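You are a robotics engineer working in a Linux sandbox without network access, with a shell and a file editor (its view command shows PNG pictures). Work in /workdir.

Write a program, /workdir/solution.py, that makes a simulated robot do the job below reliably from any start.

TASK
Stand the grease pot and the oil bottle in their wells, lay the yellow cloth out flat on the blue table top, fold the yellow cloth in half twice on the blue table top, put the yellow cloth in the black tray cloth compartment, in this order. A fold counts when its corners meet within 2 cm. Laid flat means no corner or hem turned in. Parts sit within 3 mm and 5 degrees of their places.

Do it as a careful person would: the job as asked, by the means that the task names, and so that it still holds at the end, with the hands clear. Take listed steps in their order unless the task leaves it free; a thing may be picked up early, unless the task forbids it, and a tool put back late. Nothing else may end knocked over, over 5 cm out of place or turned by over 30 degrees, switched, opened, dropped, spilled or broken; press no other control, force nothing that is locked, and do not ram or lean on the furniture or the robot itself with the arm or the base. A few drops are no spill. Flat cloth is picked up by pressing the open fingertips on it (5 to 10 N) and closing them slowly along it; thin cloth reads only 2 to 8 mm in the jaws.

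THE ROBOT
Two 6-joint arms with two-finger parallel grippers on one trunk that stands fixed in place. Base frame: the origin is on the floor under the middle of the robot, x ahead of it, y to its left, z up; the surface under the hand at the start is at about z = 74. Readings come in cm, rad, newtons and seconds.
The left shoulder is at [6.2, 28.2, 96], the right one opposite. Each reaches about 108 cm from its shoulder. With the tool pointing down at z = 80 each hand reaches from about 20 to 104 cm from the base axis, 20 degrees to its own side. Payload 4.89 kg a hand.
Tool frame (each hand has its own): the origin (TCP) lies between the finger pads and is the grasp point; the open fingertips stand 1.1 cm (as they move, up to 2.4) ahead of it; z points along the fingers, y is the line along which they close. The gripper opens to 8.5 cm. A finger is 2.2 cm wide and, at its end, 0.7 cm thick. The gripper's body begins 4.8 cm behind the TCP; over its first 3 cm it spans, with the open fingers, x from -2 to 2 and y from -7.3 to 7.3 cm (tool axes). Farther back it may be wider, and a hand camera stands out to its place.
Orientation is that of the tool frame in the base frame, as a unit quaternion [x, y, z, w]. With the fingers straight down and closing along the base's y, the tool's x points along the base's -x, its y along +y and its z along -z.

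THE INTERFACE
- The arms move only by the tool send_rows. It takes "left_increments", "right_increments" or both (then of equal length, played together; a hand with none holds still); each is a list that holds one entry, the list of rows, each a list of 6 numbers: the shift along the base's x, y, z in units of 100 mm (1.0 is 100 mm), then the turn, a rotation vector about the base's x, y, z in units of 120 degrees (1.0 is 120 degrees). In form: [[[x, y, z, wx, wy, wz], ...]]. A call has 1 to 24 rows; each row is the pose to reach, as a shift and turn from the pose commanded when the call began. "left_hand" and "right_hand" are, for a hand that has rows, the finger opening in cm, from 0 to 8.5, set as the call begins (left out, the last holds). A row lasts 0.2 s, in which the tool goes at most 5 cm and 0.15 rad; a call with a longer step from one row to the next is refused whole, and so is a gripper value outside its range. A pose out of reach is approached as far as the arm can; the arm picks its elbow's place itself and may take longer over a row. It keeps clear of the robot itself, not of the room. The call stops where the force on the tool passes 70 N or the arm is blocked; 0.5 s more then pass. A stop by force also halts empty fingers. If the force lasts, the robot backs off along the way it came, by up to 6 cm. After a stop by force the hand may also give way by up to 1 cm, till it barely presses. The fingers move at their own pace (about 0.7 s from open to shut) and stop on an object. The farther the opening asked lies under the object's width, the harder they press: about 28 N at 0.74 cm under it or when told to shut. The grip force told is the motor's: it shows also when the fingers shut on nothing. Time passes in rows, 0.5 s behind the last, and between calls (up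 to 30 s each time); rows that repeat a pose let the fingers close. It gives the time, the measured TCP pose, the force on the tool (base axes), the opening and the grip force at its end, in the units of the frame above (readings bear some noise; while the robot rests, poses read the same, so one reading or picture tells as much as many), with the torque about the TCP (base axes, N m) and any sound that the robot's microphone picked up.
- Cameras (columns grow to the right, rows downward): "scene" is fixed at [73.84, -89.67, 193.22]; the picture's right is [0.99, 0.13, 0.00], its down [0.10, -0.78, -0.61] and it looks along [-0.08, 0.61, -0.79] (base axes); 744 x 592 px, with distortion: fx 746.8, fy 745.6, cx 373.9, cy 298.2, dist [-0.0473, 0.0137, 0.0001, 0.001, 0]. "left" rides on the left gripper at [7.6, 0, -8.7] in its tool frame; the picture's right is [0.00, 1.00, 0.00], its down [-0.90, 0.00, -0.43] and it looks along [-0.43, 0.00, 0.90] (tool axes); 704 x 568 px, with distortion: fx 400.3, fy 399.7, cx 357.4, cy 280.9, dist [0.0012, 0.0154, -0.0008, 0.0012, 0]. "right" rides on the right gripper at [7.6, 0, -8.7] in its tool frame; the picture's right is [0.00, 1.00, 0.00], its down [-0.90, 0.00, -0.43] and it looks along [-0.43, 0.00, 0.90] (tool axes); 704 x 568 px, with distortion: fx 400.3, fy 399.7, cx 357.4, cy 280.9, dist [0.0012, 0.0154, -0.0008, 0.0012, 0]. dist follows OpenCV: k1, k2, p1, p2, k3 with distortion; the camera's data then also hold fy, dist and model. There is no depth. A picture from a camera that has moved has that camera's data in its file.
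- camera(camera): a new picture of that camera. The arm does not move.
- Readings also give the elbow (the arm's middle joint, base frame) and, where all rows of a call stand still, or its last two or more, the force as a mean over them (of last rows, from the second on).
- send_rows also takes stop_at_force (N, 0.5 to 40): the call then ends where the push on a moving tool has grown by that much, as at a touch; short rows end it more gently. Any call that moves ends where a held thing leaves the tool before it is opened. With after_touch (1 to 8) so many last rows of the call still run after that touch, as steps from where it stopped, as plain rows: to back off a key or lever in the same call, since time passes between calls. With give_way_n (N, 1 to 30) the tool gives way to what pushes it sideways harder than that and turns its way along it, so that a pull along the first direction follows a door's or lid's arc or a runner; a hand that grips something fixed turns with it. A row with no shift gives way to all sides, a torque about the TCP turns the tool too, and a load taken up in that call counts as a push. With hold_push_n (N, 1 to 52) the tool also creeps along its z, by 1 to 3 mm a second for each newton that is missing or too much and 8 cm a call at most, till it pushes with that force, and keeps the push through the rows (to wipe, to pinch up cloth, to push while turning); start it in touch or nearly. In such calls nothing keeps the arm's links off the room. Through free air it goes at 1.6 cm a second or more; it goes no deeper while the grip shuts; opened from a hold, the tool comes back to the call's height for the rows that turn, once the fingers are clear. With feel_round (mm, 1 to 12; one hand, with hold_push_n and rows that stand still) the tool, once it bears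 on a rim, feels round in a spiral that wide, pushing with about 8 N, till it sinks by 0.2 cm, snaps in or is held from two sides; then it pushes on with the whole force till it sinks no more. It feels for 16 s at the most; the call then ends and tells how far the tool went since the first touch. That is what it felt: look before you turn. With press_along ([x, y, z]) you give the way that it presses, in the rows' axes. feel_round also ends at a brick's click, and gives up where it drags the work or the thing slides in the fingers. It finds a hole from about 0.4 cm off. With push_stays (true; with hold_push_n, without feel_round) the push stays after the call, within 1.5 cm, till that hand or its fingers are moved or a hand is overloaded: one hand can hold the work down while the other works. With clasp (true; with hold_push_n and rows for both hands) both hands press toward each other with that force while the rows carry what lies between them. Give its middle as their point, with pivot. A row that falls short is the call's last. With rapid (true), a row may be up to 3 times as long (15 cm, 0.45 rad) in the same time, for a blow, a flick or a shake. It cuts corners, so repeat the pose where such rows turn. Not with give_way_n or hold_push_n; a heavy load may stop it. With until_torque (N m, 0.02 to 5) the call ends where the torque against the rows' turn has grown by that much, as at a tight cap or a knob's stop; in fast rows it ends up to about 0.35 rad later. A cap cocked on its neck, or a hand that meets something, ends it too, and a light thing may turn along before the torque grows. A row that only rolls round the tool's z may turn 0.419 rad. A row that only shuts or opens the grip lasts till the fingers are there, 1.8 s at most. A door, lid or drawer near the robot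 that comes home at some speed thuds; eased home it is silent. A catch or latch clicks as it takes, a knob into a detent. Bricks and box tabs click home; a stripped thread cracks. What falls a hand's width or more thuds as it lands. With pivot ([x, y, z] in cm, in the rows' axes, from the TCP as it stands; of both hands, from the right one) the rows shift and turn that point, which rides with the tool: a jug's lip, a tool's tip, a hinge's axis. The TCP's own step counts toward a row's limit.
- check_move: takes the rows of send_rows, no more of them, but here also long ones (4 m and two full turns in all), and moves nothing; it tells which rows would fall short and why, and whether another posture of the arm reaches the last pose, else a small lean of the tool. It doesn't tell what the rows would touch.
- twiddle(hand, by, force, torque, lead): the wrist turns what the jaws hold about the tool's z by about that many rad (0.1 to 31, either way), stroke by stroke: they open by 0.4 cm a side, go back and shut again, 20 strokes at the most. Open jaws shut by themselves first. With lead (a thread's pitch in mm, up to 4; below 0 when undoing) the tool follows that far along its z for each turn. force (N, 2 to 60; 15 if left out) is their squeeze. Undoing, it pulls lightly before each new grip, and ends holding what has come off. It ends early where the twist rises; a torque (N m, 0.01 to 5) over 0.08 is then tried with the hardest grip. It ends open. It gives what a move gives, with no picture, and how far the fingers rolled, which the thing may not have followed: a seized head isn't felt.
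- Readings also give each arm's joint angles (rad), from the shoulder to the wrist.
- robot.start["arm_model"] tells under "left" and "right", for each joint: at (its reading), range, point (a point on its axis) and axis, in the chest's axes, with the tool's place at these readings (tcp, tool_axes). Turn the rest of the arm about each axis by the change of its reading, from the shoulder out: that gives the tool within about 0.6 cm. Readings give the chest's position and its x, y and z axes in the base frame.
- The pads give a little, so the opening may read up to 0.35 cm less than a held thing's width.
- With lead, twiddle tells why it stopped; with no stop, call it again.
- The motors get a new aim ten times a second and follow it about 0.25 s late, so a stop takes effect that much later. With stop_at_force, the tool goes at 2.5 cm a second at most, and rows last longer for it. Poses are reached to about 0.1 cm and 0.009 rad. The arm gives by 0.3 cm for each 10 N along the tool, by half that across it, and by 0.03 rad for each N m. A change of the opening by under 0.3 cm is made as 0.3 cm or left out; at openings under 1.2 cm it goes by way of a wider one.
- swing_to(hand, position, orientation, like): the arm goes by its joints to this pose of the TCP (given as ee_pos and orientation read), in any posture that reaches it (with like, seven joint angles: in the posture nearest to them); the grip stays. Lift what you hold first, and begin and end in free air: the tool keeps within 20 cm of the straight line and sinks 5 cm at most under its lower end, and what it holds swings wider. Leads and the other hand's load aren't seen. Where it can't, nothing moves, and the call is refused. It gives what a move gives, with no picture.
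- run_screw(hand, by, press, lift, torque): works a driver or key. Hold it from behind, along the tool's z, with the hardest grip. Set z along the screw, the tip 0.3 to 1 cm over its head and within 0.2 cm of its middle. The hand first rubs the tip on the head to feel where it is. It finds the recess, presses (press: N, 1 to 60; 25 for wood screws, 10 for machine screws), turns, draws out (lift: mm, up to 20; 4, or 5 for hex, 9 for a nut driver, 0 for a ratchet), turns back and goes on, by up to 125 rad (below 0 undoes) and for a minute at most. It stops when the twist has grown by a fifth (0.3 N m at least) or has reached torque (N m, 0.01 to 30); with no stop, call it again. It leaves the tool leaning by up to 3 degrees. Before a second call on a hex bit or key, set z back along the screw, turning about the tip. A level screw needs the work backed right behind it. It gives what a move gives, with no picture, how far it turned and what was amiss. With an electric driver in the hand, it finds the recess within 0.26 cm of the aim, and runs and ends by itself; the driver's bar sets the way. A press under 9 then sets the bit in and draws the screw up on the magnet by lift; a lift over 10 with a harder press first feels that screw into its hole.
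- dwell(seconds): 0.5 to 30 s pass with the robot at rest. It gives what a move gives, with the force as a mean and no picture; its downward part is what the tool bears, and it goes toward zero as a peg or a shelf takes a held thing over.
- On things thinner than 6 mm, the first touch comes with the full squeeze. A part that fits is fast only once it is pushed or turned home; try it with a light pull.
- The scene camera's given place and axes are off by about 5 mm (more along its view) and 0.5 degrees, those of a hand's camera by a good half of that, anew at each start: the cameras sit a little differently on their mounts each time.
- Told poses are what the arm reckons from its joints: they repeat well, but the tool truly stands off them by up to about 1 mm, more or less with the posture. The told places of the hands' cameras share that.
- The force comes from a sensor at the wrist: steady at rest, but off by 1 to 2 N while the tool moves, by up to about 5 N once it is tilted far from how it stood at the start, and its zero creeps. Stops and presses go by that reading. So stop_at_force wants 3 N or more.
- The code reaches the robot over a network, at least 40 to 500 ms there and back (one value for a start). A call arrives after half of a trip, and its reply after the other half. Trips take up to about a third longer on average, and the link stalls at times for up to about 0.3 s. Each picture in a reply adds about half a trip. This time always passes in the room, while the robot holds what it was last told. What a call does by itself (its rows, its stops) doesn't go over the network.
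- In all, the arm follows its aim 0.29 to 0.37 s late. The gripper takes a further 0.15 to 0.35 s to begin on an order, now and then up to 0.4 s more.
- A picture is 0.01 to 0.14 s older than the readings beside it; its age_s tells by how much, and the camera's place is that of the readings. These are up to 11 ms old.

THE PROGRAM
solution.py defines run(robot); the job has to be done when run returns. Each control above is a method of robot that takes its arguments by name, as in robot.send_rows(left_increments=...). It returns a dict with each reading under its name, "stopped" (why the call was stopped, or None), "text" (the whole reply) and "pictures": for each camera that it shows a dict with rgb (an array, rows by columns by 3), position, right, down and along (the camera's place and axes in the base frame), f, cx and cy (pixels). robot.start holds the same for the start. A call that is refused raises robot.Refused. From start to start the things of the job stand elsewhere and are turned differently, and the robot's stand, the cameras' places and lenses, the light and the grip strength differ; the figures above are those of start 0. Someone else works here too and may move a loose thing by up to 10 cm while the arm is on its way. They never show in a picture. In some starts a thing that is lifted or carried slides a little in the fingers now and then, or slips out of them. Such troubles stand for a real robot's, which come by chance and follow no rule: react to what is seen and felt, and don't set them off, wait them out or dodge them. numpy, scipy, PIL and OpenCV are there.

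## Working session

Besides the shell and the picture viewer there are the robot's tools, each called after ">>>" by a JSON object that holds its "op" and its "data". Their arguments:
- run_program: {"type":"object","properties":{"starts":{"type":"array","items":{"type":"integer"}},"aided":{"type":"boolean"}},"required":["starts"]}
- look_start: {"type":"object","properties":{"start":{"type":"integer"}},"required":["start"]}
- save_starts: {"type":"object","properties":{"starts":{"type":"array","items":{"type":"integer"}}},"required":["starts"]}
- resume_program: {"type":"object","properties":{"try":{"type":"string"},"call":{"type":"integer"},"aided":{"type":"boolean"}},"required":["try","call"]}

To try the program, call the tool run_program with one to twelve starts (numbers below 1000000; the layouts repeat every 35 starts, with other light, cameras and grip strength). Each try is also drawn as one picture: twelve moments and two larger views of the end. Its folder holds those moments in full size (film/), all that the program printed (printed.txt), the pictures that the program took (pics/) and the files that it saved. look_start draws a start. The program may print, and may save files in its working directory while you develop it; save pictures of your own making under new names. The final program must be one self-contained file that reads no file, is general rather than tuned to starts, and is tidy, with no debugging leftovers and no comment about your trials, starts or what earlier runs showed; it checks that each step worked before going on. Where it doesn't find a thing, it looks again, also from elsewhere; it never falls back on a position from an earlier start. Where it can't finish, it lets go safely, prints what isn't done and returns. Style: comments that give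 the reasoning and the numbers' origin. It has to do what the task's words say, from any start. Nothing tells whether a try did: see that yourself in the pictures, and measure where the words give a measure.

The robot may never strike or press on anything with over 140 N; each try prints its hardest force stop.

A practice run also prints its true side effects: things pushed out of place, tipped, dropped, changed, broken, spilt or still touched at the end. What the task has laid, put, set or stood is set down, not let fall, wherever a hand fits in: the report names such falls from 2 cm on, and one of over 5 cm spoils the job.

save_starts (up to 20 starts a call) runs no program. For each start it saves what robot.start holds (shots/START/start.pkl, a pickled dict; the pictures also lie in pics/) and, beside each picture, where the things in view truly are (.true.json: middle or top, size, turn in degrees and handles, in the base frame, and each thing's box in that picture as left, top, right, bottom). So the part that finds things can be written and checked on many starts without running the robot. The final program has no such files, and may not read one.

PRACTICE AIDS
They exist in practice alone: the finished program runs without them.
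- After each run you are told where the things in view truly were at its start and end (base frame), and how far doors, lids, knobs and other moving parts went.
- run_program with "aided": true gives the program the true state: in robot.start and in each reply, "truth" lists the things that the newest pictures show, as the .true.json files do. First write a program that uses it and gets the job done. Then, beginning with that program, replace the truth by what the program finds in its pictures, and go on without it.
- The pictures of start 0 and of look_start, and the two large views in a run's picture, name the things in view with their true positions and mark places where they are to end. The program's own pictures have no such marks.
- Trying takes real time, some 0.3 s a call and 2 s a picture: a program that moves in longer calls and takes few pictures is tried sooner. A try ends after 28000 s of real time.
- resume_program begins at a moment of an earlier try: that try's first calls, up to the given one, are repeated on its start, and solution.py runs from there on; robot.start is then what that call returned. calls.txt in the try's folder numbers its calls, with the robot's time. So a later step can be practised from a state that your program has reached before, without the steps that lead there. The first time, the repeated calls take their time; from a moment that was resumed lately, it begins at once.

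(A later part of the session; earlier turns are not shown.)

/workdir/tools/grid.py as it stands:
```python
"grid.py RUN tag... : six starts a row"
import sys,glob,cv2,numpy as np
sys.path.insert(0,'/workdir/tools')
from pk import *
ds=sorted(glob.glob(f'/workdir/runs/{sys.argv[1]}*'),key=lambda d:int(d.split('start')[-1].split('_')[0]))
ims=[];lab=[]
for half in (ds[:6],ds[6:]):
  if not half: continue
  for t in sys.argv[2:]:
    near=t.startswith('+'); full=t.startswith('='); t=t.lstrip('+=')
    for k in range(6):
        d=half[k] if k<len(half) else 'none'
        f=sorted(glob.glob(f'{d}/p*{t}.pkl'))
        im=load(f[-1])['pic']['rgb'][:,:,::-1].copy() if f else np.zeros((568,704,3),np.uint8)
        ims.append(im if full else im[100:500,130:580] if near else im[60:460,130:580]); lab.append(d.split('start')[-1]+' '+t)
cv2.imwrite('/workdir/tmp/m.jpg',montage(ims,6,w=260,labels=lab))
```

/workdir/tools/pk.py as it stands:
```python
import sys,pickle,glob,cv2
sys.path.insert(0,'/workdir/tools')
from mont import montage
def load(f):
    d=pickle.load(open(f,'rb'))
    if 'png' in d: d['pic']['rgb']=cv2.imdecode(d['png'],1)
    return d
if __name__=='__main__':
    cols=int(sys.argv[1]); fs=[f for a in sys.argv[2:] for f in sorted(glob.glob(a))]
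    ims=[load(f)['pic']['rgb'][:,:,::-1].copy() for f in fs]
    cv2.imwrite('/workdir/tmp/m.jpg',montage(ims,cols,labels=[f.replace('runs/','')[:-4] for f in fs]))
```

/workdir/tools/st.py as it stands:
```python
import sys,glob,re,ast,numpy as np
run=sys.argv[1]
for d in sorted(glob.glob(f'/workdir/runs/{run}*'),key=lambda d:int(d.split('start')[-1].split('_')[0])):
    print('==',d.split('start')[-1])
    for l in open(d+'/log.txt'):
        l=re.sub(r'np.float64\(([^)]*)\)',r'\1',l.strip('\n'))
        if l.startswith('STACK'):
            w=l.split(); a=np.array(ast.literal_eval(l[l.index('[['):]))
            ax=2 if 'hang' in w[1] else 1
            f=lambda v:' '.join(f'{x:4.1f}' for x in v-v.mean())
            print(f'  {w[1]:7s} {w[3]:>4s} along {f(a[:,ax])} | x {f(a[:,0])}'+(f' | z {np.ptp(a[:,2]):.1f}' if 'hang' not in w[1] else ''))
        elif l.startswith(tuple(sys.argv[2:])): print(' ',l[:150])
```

>>> {"op": "run_program", "data": {"starts": [8,43,78,113,148,183,218,253,288,323,358,393], "aided": true}}

```text
start 8: the program ran to its end; ended at 171 s after 89 calls; force stops 0; side effects: none; picture: runs/021_start8/film.png
truly, at the start (base frame, cm): grease pot middle [80.8, 28.7, 76.7], turned -154.0 degrees; oil bottle middle [78.1, 16.1, 78.2], turned 113.0 degrees; yellow cloth middle [65.0, -6.3, 76.1], its own corners [[70.3, -15.7, 75.8], [66.1, -4.8, 74.1], [67.4, 5.9, 74.5], [52.6, -9.9, 74.1]], 25% lying open; blue table top top [64.8, -1.3, 74.0], turned 90.0 degrees; black tray cloth compartment top [52.0, 22.2, 74.4], turned 90.0 degrees; brown carton right bottom flap middle [38.3, 75.0, 74.5], turned to -0.0 degrees (shut 90.0, open 0.0); brown carton back bottom flap middle [37.9, 78.0, 75.1], turned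 to 0.0 degrees (shut 90.0, open 0.0); red tape gun middle [50.2, 54.4, 76.9], turned 10.0 degrees; brown carton back wall middle [46.8, 78.0, 75.1], turned to 178.0 degrees (shut 90.0, open 0.0); brown carton back top flap middle [55.7, 78.0, 75.1], turned to 0.0 degrees (shut 90.0, open 0.0); order label middle [69.3, 72.0, 81.5], turned -90.0 degrees; brown carton front bottom flap middle [37.9, 94.0, 74.2], turned to 0.0 degrees (shut 90.0, open 0.0); brown carton left bottom flap middle [38.3, 97.0, 74.8], turned to 0.0 degrees (shut 90.0, open 0.0); copper choke middle [66.5, -48.5, 75.8], turned -90.0 degrees; copper choke middle [59.5, -48.5, 75.8], turned -90.0 degrees; thumb nut middle [74.0, -48.5, 76.3], turned -90.0 degrees
truly, at the end (base frame, cm): grease pot middle [80.8, 28.7, 76.7], turned -154.0 degrees; oil bottle middle [78.1, 16.1, 78.2], turned 113.0 degrees; yellow cloth middle [52.5, 21.9, 75.9], its own corners [[47.8, 13.3, 74.5], [48.0, 15.6, 74.9], [49.7, 16.3, 74.5], [46.4, 16.3, 74.5]], 21% lying open; blue table top top [64.8, -1.3, 74.0], turned 90.0 degrees; black tray cloth compartment top [52.1, 22.2, 74.4], turned 90.0 degrees; black tray middle [48.8, 22.2, 75.5], turned -90.0 degrees; red tape gun middle [50.2, 54.4, 76.9], turned 10.0 degrees; copper choke middle [59.5, -48.5, 75.8], turned -90.0 degrees; brush clip middle [59.5, -54.7, 75.5], turned -90.0 degrees; motor bearing middle [59.5, -61.0, 75.3], turned -90.0 degrees
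truly, parts that move: brown carton right bottom flap turns from 90 (shut) to 0 (open) degrees: -0 at the start, -0 to -0 on the way, -0 at the end; brown carton back bottom flap turns from 90 (shut) to 0 (open) degrees: 0 at the start, 0 to 0 on the way, 0 at the end; brown carton back wall turns from 90 (shut) to 0 (open) degrees: 178 at the start, 178 to 178 on the way, 178 at the end; brown carton back top flap turns from 90 (shut) to 0 (open) degrees: 0 at the start, 0 to 0 on the way, 0 at the end; brown carton front bottom flap turns from 90 (shut) to 0 (open) degrees: 0 at the start, 0 to 0 on the way, 0 at the end; brown carton left bottom flap turns from 90 (shut) to 0 (open) degrees: 0 at the start, 0 to 0 on the way, 0 at the end

start 43: the program ran to its end; ended at 167 s after 89 calls; force stops 0; side effects: none; picture: runs/021_start43/film.png
truly, at the start (base frame, cm): grease pot middle [80.8, 28.7, 76.7], turned -154.0 degrees; oil bottle middle [78.1, 16.1, 78.2], turned 113.0 degrees; yellow cloth middle [65.0, -6.3, 76.1], its own corners [[70.3, -15.7, 75.8], [66.1, -4.8, 74.1], [67.4, 5.9, 74.5], [52.6, -9.9, 74.1]], 25% lying open; blue table top top [64.8, -1.3, 74.0], turned 90.0 degrees; black tray cloth compartment top [52.0, 22.2, 74.4], turned 90.0 degrees; black tray middle [48.8, 22.2, 75.5], turned -90.0 degrees; red tape gun middle [50.2, 54.4, 76.9], turned 10.0 degrees
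truly, at the end (base frame, cm): grease pot middle [80.8, 28.7, 76.7], turned -154.0 degrees; oil bottle middle [78.1, 16.1, 78.2], turned 113.0 degrees; yellow cloth middle [51.6, 23.2, 75.2], its own corners [[43.3, 15.8, 74.5], [44.8, 16.5, 74.7], [43.9, 17.8, 74.5], [44.1, 17.8, 74.9]], 24% lying open; blue table top top [64.8, -1.3, 74.0], turned 90.0 degrees; black tray cloth compartment top [52.1, 22.2, 74.4], turned 90.0 degrees; black tray middle [48.8, 22.2, 75.5], turned -90.0 degrees; red tape gun middle [50.2, 54.4, 76.9], turned 10.0 degrees; copper choke middle [59.5, -48.5, 75.8], turned -90.0 degrees; brush clip middle [59.5, -54.7, 75.5], turned -90.0 degrees; motor bearing middle [59.5, -61.0, 75.3], turned -90.0 degrees

start 78: the program ran to its end; ended at 166 s after 89 calls; force stops 0; side effects: none; picture: runs/021_start78/film.png
truly, at the start (base frame, cm): grease pot middle [80.8, 28.7, 76.7], turned -154.0 degrees; oil bottle middle [78.1, 16.1, 78.2], turned 113.0 degrees; yellow cloth middle [65.0, -6.2, 76.1], its own corners [[70.4, -15.7, 75.8], [66.1, -4.8, 74.1], [67.4, 5.9, 74.5], [52.6, -9.9, 74.1]], 25% lying open; blue table top top [64.8, -1.3, 74.0], turned 90.0 degrees; black tray cloth compartment top [52.0, 22.2, 74.4], turned 90.0 degrees; black tray middle [48.8, 22.2, 75.5], turned -90.0 degrees; red tape gun middle [50.2, 54.4, 76.9], turned 10.0 degrees
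truly, at the end (base frame, cm): grease pot middle [80.8, 28.7, 76.7], turned -154.0 degrees; oil bottle middle [78.1, 16.1, 78.2], turned 113.0 degrees; yellow cloth middle [52.0, 22.2, 75.4], its own corners [[44.6, 14.6, 74.5], [45.5, 14.6, 74.5], [47.1, 15.6, 74.5], [45.0, 15.9, 74.8]], 22% lying open; blue table top top [64.8, -1.3, 74.0], turned 90.0 degrees; black tray cloth compartment top [52.1, 22.4, 74.4], turned 90.0 degrees; black tray middle [48.8, 22.3, 75.5], turned -90.0 degrees; red tape gun middle [50.2, 54.4, 76.9], turned 10.0 degrees; copper choke middle [59.5, -48.5, 75.8], turned -90.0 degrees; brush clip middle [59.5, -54.7, 75.5], turned -90.0 degrees; motor bearing middle [59.5, -61.0, 75.3], turned -90.0 degrees

start 113: the program ran to its end; ended at 185 s after 89 calls; force stops 0; side effects: none; picture: runs/021_start113/film.png
truly, at the start (base frame, cm): grease pot middle [80.8, 28.7, 76.7], turned -154.0 degrees; oil bottle middle [78.1, 16.1, 78.2], turned 113.0 degrees; yellow cloth middle [65.0, -6.3, 76.1], its own corners [[70.3, -15.7, 75.8], [66.1, -4.8, 74.1], [67.4, 5.9, 74.5], [52.6, -9.9, 74.1]], 25% lying open; blue table top top [64.8, -1.3, 74.0], turned 90.0 degrees; black tray cloth compartment top [52.0, 22.2, 74.4], turned 90.0 degrees; red tape gun middle [50.2, 54.4, 76.9], turned 10.0 degrees; black tray middle [48.8, 22.2, 75.5], turned -90.0 degrees; order label middle [69.3, 72.0, 81.5], turned -90.0 degrees; copper choke middle [59.5, -48.5, 75.8], turned -90.0 degrees
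truly, at the end (base frame, cm): grease pot middle [80.8, 28.7, 76.7], turned -154.0 degrees; oil bottle middle [78.1, 16.1, 78.2], turned 113.0 degrees; yellow cloth middle [52.3, 22.1, 75.3], its own corners [[46.5, 15.2, 74.7], [46.1, 14.5, 74.7], [45.1, 16.8, 74.5], [45.1, 16.6, 74.6]], 24% lying open; blue table top top [64.8, -1.3, 74.0], turned 90.0 degrees; black tray cloth compartment top [52.1, 22.2, 74.4], turned 90.0 degrees; black tray middle [48.8, 22.2, 75.5], turned -90.0 degrees; red tape gun middle [50.2, 54.4, 76.9], turned 10.0 degrees; copper choke middle [59.5, -48.5, 75.8], turned -90.0 degrees; brush clip middle [59.5, -54.7, 75.5], turned -90.0 degrees; motor bearing middle [59.5, -61.0, 75.3], turned -90.0 degrees
truly, parts that move: brown carton right top flap turns from 90 (shut) to 0 (open) degrees: -0 at the start, -0 to -0 on the way, -0 at the end; brown carton right wall turns from 90 (shut) to 0 (open) degrees: 2 at the start, 2 to 2 on the way, 2 at the end

start 148: the program ran to its end; ended at 121 s after 63 calls; force stops 0; side effects: none; picture: runs/021_start148/film.png
truly, at the start (base frame, cm): grease pot middle [80.8, 28.7, 76.7], turned -154.0 degrees; oil bottle middle [78.1, 16.1, 78.2], turned 113.0 degrees; yellow cloth middle [65.0, -6.3, 76.1], its own corners [[70.3, -15.7, 75.8], [66.1, -4.8, 74.1], [67.4, 5.9, 74.5], [52.6, -9.9, 74.1]], 25% lying open; blue table top top [64.8, -1.3, 74.0], turned 90.0 degrees; black tray cloth compartment top [52.0, 22.2, 74.4], turned 90.0 degrees; black tray middle [48.8, 22.2, 75.5], turned -90.0 degrees; red tape gun middle [50.2, 54.4, 76.9], turned 10.0 degrees
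truly, at the end (base frame, cm): grease pot middle [80.8, 28.7, 76.7], turned -154.0 degrees; oil bottle middle [78.1, 16.1, 78.2], turned 113.0 degrees; yellow cloth middle [60.3, -0.5, 75.9], its own corners [[65.8, 3.6, 75.5], [60.9, 0.9, 75.1], [64.7, -1.9, 74.1], [50.7, -13.4, 74.1]], 30% lying open; blue table top top [64.8, -1.3, 74.0], turned 90.0 degrees; black tray cloth compartment top [52.0, 22.2, 74.4], turned 90.0 degrees; copper choke middle [59.5, -48.5, 75.8], turned -90.0 degrees; brush clip middle [59.5, -54.7, 75.5], turned -90.0 degrees; black tray middle [48.8, 22.2, 75.5], turned -90.0 degrees; motor bearing middle [59.5, -61.0, 75.3], turned -90.0 degrees

start 183: the program ran to its end; ended at 172 s after 89 calls; force stops 0; side effects: none; picture: runs/021_start183/film.png
truly, at the start (base frame, cm): grease pot middle [80.8, 28.7, 76.7], turned -154.0 degrees; oil bottle middle [78.1, 16.1, 78.2], turned 113.0 degrees; yellow cloth middle [65.0, -6.3, 76.1], its own corners [[70.3, -15.7, 75.8], [66.1, -4.8, 74.1], [67.4, 5.9, 74.5], [52.6, -9.9, 74.1]], 25% lying open; blue table top top [64.8, -1.3, 74.0], turned 90.0 degrees; black tray cloth compartment top [52.0, 22.2, 74.4], turned 90.0 degrees; black tray middle [48.8, 22.2, 75.5], turned -90.0 degrees; red tape gun middle [50.2, 54.4, 76.9], turned 10.0 degrees; copper choke middle [59.5, -48.5, 75.8], turned -90.0 degrees
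truly, at the end (base frame, cm): grease pot middle [80.8, 28.7, 76.7], turned -154.0 degrees; oil bottle middle [78.1, 16.1, 78.2], turned 113.0 degrees; yellow cloth middle [52.5, 23.0, 75.3], its own corners [[45.7, 14.7, 74.5], [45.9, 15.6, 74.7], [46.0, 16.3, 74.5], [45.6, 16.2, 75.1]], 24% lying open; blue table top top [64.8, -1.3, 74.0], turned 90.0 degrees; black tray cloth compartment top [52.1, 22.3, 74.4], turned 90.0 degrees; black tray middle [48.8, 22.3, 75.5], turned -90.0 degrees; red tape gun middle [50.2, 54.4, 76.9], turned 10.0 degrees; copper choke middle [59.5, -48.5, 75.8], turned -90.0 degrees; brush clip middle [59.5, -54.7, 75.5], turned -90.0 degrees; motor bearing middle [59.5, -61.0, 75.3], turned -90.0 degrees

start 218: the program ran to its end; ended at 169 s after 89 calls; force stops 0; side effects: none; picture: runs/021_start218/film.png
truly, at the start (base frame, cm): grease pot middle [80.8, 28.7, 76.7], turned -154.0 degrees; oil bottle middle [78.1, 16.1, 78.2], turned 113.0 degrees; yellow cloth middle [65.0, -6.3, 76.1], its own corners [[70.3, -15.7, 75.8], [66.1, -4.8, 74.1], [67.4, 5.9, 74.5], [52.6, -9.9, 74.1]], 25% lying open; blue table top top [64.8, -1.3, 74.0], turned 90.0 degrees; black tray cloth compartment top [52.0, 22.2, 74.4], turned 90.0 degrees; red tape gun middle [50.2, 54.4, 76.9], turned 10.0 degrees; copper choke middle [66.5, -48.5, 75.8], turned -90.0 degrees; copper choke middle [59.5, -48.5, 75.8], turned -90.0 degrees; thumb nut middle [74.0, -48.5, 76.3], turned -90.0 degrees; order label middle [69.3, 72.0, 81.5], turned -90.0 degrees; black tray middle [48.8, 22.2, 75.5], turned -90.0 degrees; motor brush middle [66.5, -54.7, 75.7], turned -90.0 degrees; thumb nut middle [74.0, -54.5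, 76.3], turned -90.0 degrees; brush clip middle [59.5, -54.7, 75.5], turned -90.0 degrees; label feeder middle [71.9, 72.0, 77.7], turned -90.0 degrees
truly, at the end (base frame, cm): grease pot middle [80.8, 28.7, 76.7], turned -154.0 degrees; oil bottle middle [78.1, 16.1, 78.2], turned 113.0 degrees; yellow cloth middle [52.0, 23.1, 75.2], its own corners [[44.4, 15.4, 74.5], [45.2, 16.1, 74.6], [44.8, 16.3, 74.5], [44.2, 17.7, 74.8]], 23% lying open; blue table top top [64.8, -1.3, 74.0], turned 90.0 degrees; black tray cloth compartment top [52.1, 22.3, 74.4], turned 90.0 degrees; black tray middle [48.8, 22.3, 75.5], turned -90.0 degrees; copper choke middle [59.5, -48.5, 75.8], turned -90.0 degrees; red tape gun middle [50.2, 54.4, 76.9], turned 10.0 degrees; brush clip middle [59.5, -54.7, 75.5], turned -90.0 degrees; motor bearing middle [59.5, -61.0, 75.3], turned -90.0 degrees

start 253: the program ran to its end; ended at 185 s after 89 calls; force stops 0; side effects: none; picture: runs/021_start253/film.png
truly, at the start (base frame, cm): grease pot middle [80.8, 28.7, 76.7], turned -154.0 degrees; oil bottle middle [78.1, 16.1, 78.2], turned 113.0 degrees; yellow cloth middle [65.0, -6.3, 76.1], its own corners [[70.3, -15.7, 75.8], [66.1, -4.8, 74.1], [67.4, 5.9, 74.5], [52.6, -9.9, 74.1]], 25% lying open; blue table top top [64.8, -1.3, 74.0], turned 90.0 degrees; black tray cloth compartment top [52.0, 22.2, 74.4], turned 90.0 degrees; red tape gun middle [50.2, 54.4, 76.9], turned 10.0 degrees; black tray middle [48.8, 22.2, 75.5], turned -90.0 degrees; order label middle [69.3, 72.0, 81.5], turned -90.0 degrees; label feeder middle [71.9, 72.0, 77.7], turned -90.0 degrees; copper choke middle [59.5, -48.5, 75.8], turned -90.0 degrees
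truly, at the end (base frame, cm): grease pot middle [80.8, 28.7, 76.7], turned -154.0 degrees; oil bottle middle [78.1, 16.1, 78.2], turned 113.0 degrees; yellow cloth middle [53.7, 19.9, 75.2], its own corners [[50.1, 11.6, 78.9], [50.1, 11.7, 78.4], [47.2, 11.9, 76.4], [45.4, 17.3, 74.5]], 26% lying open; blue table top top [64.8, -1.3, 74.0], turned 90.0 degrees; black tray cloth compartment top [52.1, 22.3, 74.4], turned 90.0 degrees; black tray middle [48.8, 22.3, 75.5], turned -90.0 degrees; copper choke middle [59.5, -48.5, 75.8], turned -90.0 degrees; red tape gun middle [50.2, 54.4, 76.9], turned 10.0 degrees; brush clip middle [59.5, -54.7, 75.5], turned -90.0 degrees; motor bearing middle [59.5, -61.0, 75.3], turned -90.0 degrees

start 288: the program ran to its end; ended at 174 s after 89 calls; force stops 0; side effects: none; picture: runs/021_start288/film.png
truly, at the start (base frame, cm): grease pot middle [80.8, 28.7, 76.7], turned -154.0 degrees; oil bottle middle [78.1, 16.1, 78.2], turned 113.0 degrees; yellow cloth middle [65.0, -6.2, 76.1], its own corners [[70.4, -15.7, 75.8], [66.1, -4.8, 74.1], [67.4, 5.9, 74.5], [52.6, -9.9, 74.1]], 25% lying open; blue table top top [64.8, -1.3, 74.0], turned 90.0 degrees; black tray cloth compartment top [52.0, 22.2, 74.4], turned 90.0 degrees; black tray middle [48.8, 22.2, 75.5], turned -90.0 degrees; red tape gun middle [50.2, 54.4, 76.9], turned 10.0 degrees
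truly, at the end (base frame, cm): grease pot middle [80.8, 28.7, 76.7], turned -154.0 degrees; oil bottle middle [78.1, 16.1, 78.2], turned 113.0 degrees; yellow cloth middle [51.5, 22.5, 75.0], its own corners [[45.2, 13.3, 74.5], [44.8, 15.3, 74.8], [44.1, 14.9, 74.5], [45.1, 14.9, 75.0]], 25% lying open; blue table top top [64.8, -1.3, 74.0], turned 90.0 degrees; black tray cloth compartment top [52.1, 22.3, 74.4], turned 90.0 degrees; black tray middle [48.8, 22.3, 75.5], turned -90.0 degrees; copper choke middle [59.5, -48.5, 75.8], turned -90.0 degrees; red tape gun middle [50.2, 54.4, 76.9], turned 10.0 degrees; brush clip middle [59.5, -54.7, 75.5], turned -90.0 degrees; motor bearing middle [59.5, -61.0, 75.3], turned -90.0 degrees

start 323: the program ran to its end; ended at 198 s after 89 calls; force stops 0; side effects: none; picture: runs/021_start323/film.png
truly, at the start (base frame, cm): grease pot middle [80.8, 28.7, 76.7], turned -154.0 degrees; oil bottle middle [78.1, 16.1, 78.2], turned 113.0 degrees; yellow cloth middle [65.0, -6.2, 76.1], its own corners [[70.4, -15.7, 75.8], [66.1, -4.8, 74.1], [67.4, 5.9, 74.5], [52.6, -9.9, 74.1]], 25% lying open; blue table top top [64.8, -1.3, 74.0], turned 90.0 degrees; black tray cloth compartment top [52.0, 22.2, 74.4], turned 90.0 degrees; black tray middle [48.8, 22.2, 75.5], turned -90.0 degrees; red tape gun middle [50.2, 54.4, 76.9], turned 10.0 degrees; copper choke middle [66.5, -48.5, 75.8], turned -90.0 degrees; copper choke middle [59.5, -48.5, 75.8], turned -90.0 degrees; thumb nut middle [74.0, -48.5, 76.3], turned -90.0 degrees
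truly, at the end (base frame, cm): grease pot middle [80.8, 28.7, 76.7], turned -154.0 degrees; oil bottle middle [78.1, 16.1, 78.2], turned 113.0 degrees; yellow cloth middle [53.6, 16.5, 75.7], its own corners [[58.7, 4.0, 74.2], [58.6, 4.4, 74.1], [44.4, 11.9, 76.1], [47.8, 13.7, 76.2]], 31% lying open; blue table top top [64.8, -1.3, 74.0], turned 90.0 degrees; black tray cloth compartment top [52.1, 22.3, 74.4], turned 90.0 degrees; black tray middle [48.8, 22.3, 75.5], turned -90.0 degrees; copper choke middle [59.5, -48.5, 75.8], turned -90.0 degrees; red tape gun middle [50.2, 54.4, 76.9], turned 10.0 degrees; brush clip middle [59.5, -54.7, 75.5], turned -90.0 degrees; motor bearing middle [59.5, -61.0, 75.3], turned -90.0 degrees

start 358: the program ran to its end; ended at 190 s after 89 calls; force stops 0; side effects: none; picture: runs/021_start358/film.png
truly, at the start (base frame, cm): grease pot middle [80.8, 28.7, 76.7], turned -154.0 degrees; oil bottle middle [78.1, 16.1, 78.2], turned 113.0 degrees; yellow cloth middle [65.0, -6.2, 76.1], its own corners [[70.4, -15.7, 75.8], [66.1, -4.8, 74.1], [67.4, 5.9, 74.5], [52.6, -9.9, 74.1]], 25% lying open; blue table top top [64.8, -1.3, 74.0], turned 90.0 degrees; black tray cloth compartment top [52.0, 22.2, 74.4], turned 90.0 degrees; black tray middle [48.8, 22.2, 75.5], turned -90.0 degrees; red tape gun middle [50.2, 54.4, 76.9], turned 10.0 degrees
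truly, at the end (base frame, cm): grease pot middle [80.8, 28.7, 76.7], turned -154.0 degrees; oil bottle middle [78.1, 16.1, 78.2], turned 113.0 degrees; yellow cloth middle [52.1, 23.1, 75.3], its own corners [[44.8, 15.2, 74.8], [45.5, 16.2, 74.8], [45.1, 16.4, 74.5], [45.7, 17.6, 75.0]], 22% lying open; blue table top top [64.8, -1.3, 74.0], turned 90.0 degrees; black tray cloth compartment top [52.1, 22.3, 74.4], turned 90.0 degrees; black tray middle [48.8, 22.3, 75.5], turned -90.0 degrees; copper choke middle [59.5, -48.5, 75.8], turned -90.0 degrees; red tape gun middle [50.2, 54.4, 76.9], turned 10.0 degrees; brush clip middle [59.5, -54.7, 75.5], turned -90.0 degrees; motor bearing middle [59.5, -61.0, 75.3], turned -90.0 degrees

start 393: the program ran to its end; ended at 184 s after 89 calls; force stops 0; side effects: none; picture: runs/021_start393/film.png
truly, at the start (base frame, cm): grease pot middle [80.8, 28.7, 76.7], turned -154.0 degrees; oil bottle middle [78.1, 16.1, 78.2], turned 113.0 degrees; yellow cloth middle [65.0, -6.3, 76.1], its own corners [[70.3, -15.7, 75.8], [66.1, -4.8, 74.1], [67.4, 5.9, 74.5], [52.6, -9.9, 74.1]], 25% lying open; blue table top top [64.8, -1.3, 74.0], turned 90.0 degrees; black tray cloth compartment top [52.0, 22.2, 74.4], turned 90.0 degrees; red tape gun middle [50.2, 54.4, 76.9], turned 10.0 degrees; black tray middle [48.8, 22.2, 75.5], turned -90.0 degrees; order label middle [69.3, 72.0, 81.5], turned -90.0 degrees; copper choke middle [59.5, -48.5, 75.8], turned -90.0 degrees
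truly, at the end (base frame, cm): grease pot middle [80.8, 28.7, 76.7], turned -154.0 degrees; oil bottle middle [78.1, 16.1, 78.2], turned 113.0 degrees; yellow cloth middle [51.8, 22.1, 75.2], its own corners [[45.3, 13.8, 75.2], [45.4, 14.2, 75.0], [45.0, 13.8, 74.5], [44.5, 16.3, 74.5]], 23% lying open; blue table top top [64.8, -1.3, 74.0], turned 90.0 degrees; black tray cloth compartment top [52.2, 22.6, 74.4], turned 91.0 degrees; black tray middle [48.9, 22.5, 75.5], turned -89.0 degrees; red tape gun middle [50.2, 54.4, 76.9], turned 10.0 degrees; copper choke middle [59.5, -48.5, 75.8], turned -90.0 degrees; brush clip middle [59.5, -54.7, 75.5], turned -90.0 degrees; motor bearing middle [59.5, -61.0, 75.3], turned -90.0 degrees
```

```bash
cd /workdir && python3 tools/st.py 021 PULLED TOP WEDGED EXC Trace | grep -v "hang\|wedged\|down" | sed 's/  */ /g' | cut -c1-90 | tr '\n' ' ' | sed 's/==/\n/g'; python3 tools/grid.py 021 +wedgedL end0
```

```text
 8  PULLED IN 7.5 [-5.1, -4.5, 3.9, 3.4] 0.72  fold2 2.4 along 0.2 0.4 -1.4 0.9 | x 0.0 -0.4 0.1 0.2 | z 0.5  TOP 76.4  WEDGED 0.48 12.1  end 3.6 along 0.9 0.2 -2.1 0.9 | x 1.7 0.0 -0.2 -1.6 | z 0.4  TOP 78.9 MARGIN 1.4 
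 43  PULLED IN 6.5 [-5.8, -5.3, 4.7, 5.2] 0.64  fold2 2.0 along 0.5 -0.2 -1.0 0.8 | x -0.3 0.7 -0.6 0.2 | z 0.5  TOP 76.1  WEDGED 0.48 23.4  end 2.2 along 0.8 -0.5 -1.2 0.8 | x -0.1 0.8 -0.7 0.1 | z 0.4  TOP 77.6 MARGIN 3.9 
 78  PULLED IN 7.5 [-5.8, -5.4, 4.9, 5.1] 0.36  fold2 1.8 along 0.3 -0.2 -0.9 0.9 | x -0.5 0.2 0.0 0.2 | z 0.6  TOP 76.5  WEDGED 0.6 5.4  end 2.7 along 0.4 -0.6 -0.6 0.7 | x 1.6 -0.1 -1.0 -0.6 | z 0.3  TOP 77.3 MARGIN 2.7 
 113  PULLED IN 6.5 [-5.6, -5.1, 5.0, 5.3] 1.15  fold2 2.1 along 0.8 -0.2 -1.2 0.5 | x -0.6 0.6 -0.1 0.1 | z 0.5  TOP 76.2  WEDGED 0.41 22.6  end 2.5 along 1.0 -1.3 -0.6 0.8 | x -0.6 0.4 0.8 -0.6 | z 0.2  TOP 77.4 MARGIN 2.6 
 148  PULLED IN 7.5 [-3.0, -1.6, 5.4, 1.4] 0.65  fold2 22.8 along 0.8 3.6 6.3 -10.7 | x 4.2 0.4 5.3 -9.8 | z 1.4  TOP 81.0 
 183  PULLED IN 6.5 [-5.7, -5.3, 4.8, 5.1] 1.08  fold2 2.5 along 0.9 -0.2 -1.2 0.5 | x -1.1 0.4 0.3 0.5 | z 0.6  TOP 76.7  WEDGED 0.43 31.8  end 1.6 along 0.6 -0.1 -1.0 0.5 | x 0.2 0.1 -0.1 -0.2 | z 0.6  TOP 77.9 MARGIN 2.8 
 218  PULLED IN 7.5 [-5.7, -5.3, 4.4, 5.0] 0.77  fold2 1.8 along 0.3 -0.2 -0.9 0.8 | x -0.2 0.5 -0.3 0.0 | z 0.5  TOP 76.8  WEDGED 0.77 10.6  end 2.3 along -0.1 -0.3 -1.0 1.3 | x 0.1 0.5 -0.2 -0.5 | z 0.3  TOP 77.9 MARGIN 3.5 
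 253  PULLED IN 6.5 [-6.0, -5.5, 4.7, 5.4] 0.38  fold2 2.0 along 0.1 -0.4 -0.9 1.1 | x -0.3 0.3 -0.1 0.1 | z 0.5  TOP 76.8  WEDGED 0.38 9.9  end 8.6 along -1.2 -1.4 -1.5 4.2 | x -1.0 1.9 1.9 -2.8 | z 4.4  TOP 78.9 MARGIN -0.3 
 288  PULLED IN 7.5 [-5.5, -5.1, 4.0, 4.6] 0.44  fold2 2.0 along 0.6 0.2 -1.3 0.5 | x -0.5 0.4 0.2 -0.0 | z 0.4  TOP 76.4  WEDGED 0.56 16.9  end 2.1 along 0.3 0.7 -1.3 0.3 | x -0.7 -0.0 0.4 0.3 | z 0.5  TOP 77.5 MARGIN 1.4 
 323  PULLED IN 6.5 [-6.1, -5.6, 4.7, 5.2] 0.41  fold2 2.3 along 0.3 -0.4 -1.1 1.2 | x -0.3 0.4 0.0 -0.1 | z 0.3  TOP 76.7  WEDGED 0.2 43.0  end 16.4 along 3.4 -4.1 -4.5 5.2 | x -8.0 6.2 6.3 -4.6 | z 2.1  TOP 78.4 MARGIN -7.9 
 358  PULLED IN 7.5 [-5.5, -5.1, 4.4, 4.7] 0.6  fold2 2.3 along 0.8 -0.0 -1.3 0.6 | x -0.8 -0.1 0.2 0.7 | z 0.5  TOP 76.6  WEDGED 0.68 15.4  end 2.6 along 0.0 -0.2 -1.1 1.2 | x -0.2 0.2 -0.5 0.4 | z 0.5  TOP 78.0 MARGIN 3.3 
 393  PULLED IN 6.5 [-5.9, -5.5, 4.8, 5.3] 0.41  fold2 2.0 along 0.0 -0.3 -0.9 1.1 | x -0.3 0.5 0.1 -0.3 | z 0.4  TOP 76.4  WEDGED 0.64 7.9  end 2.7 along -0.7 -0.3 -0.7 1.8 | x -0.0 0.4 0.2 -0.5 | z 0.7  TOP 77.6 MARGIN 1.9 
```

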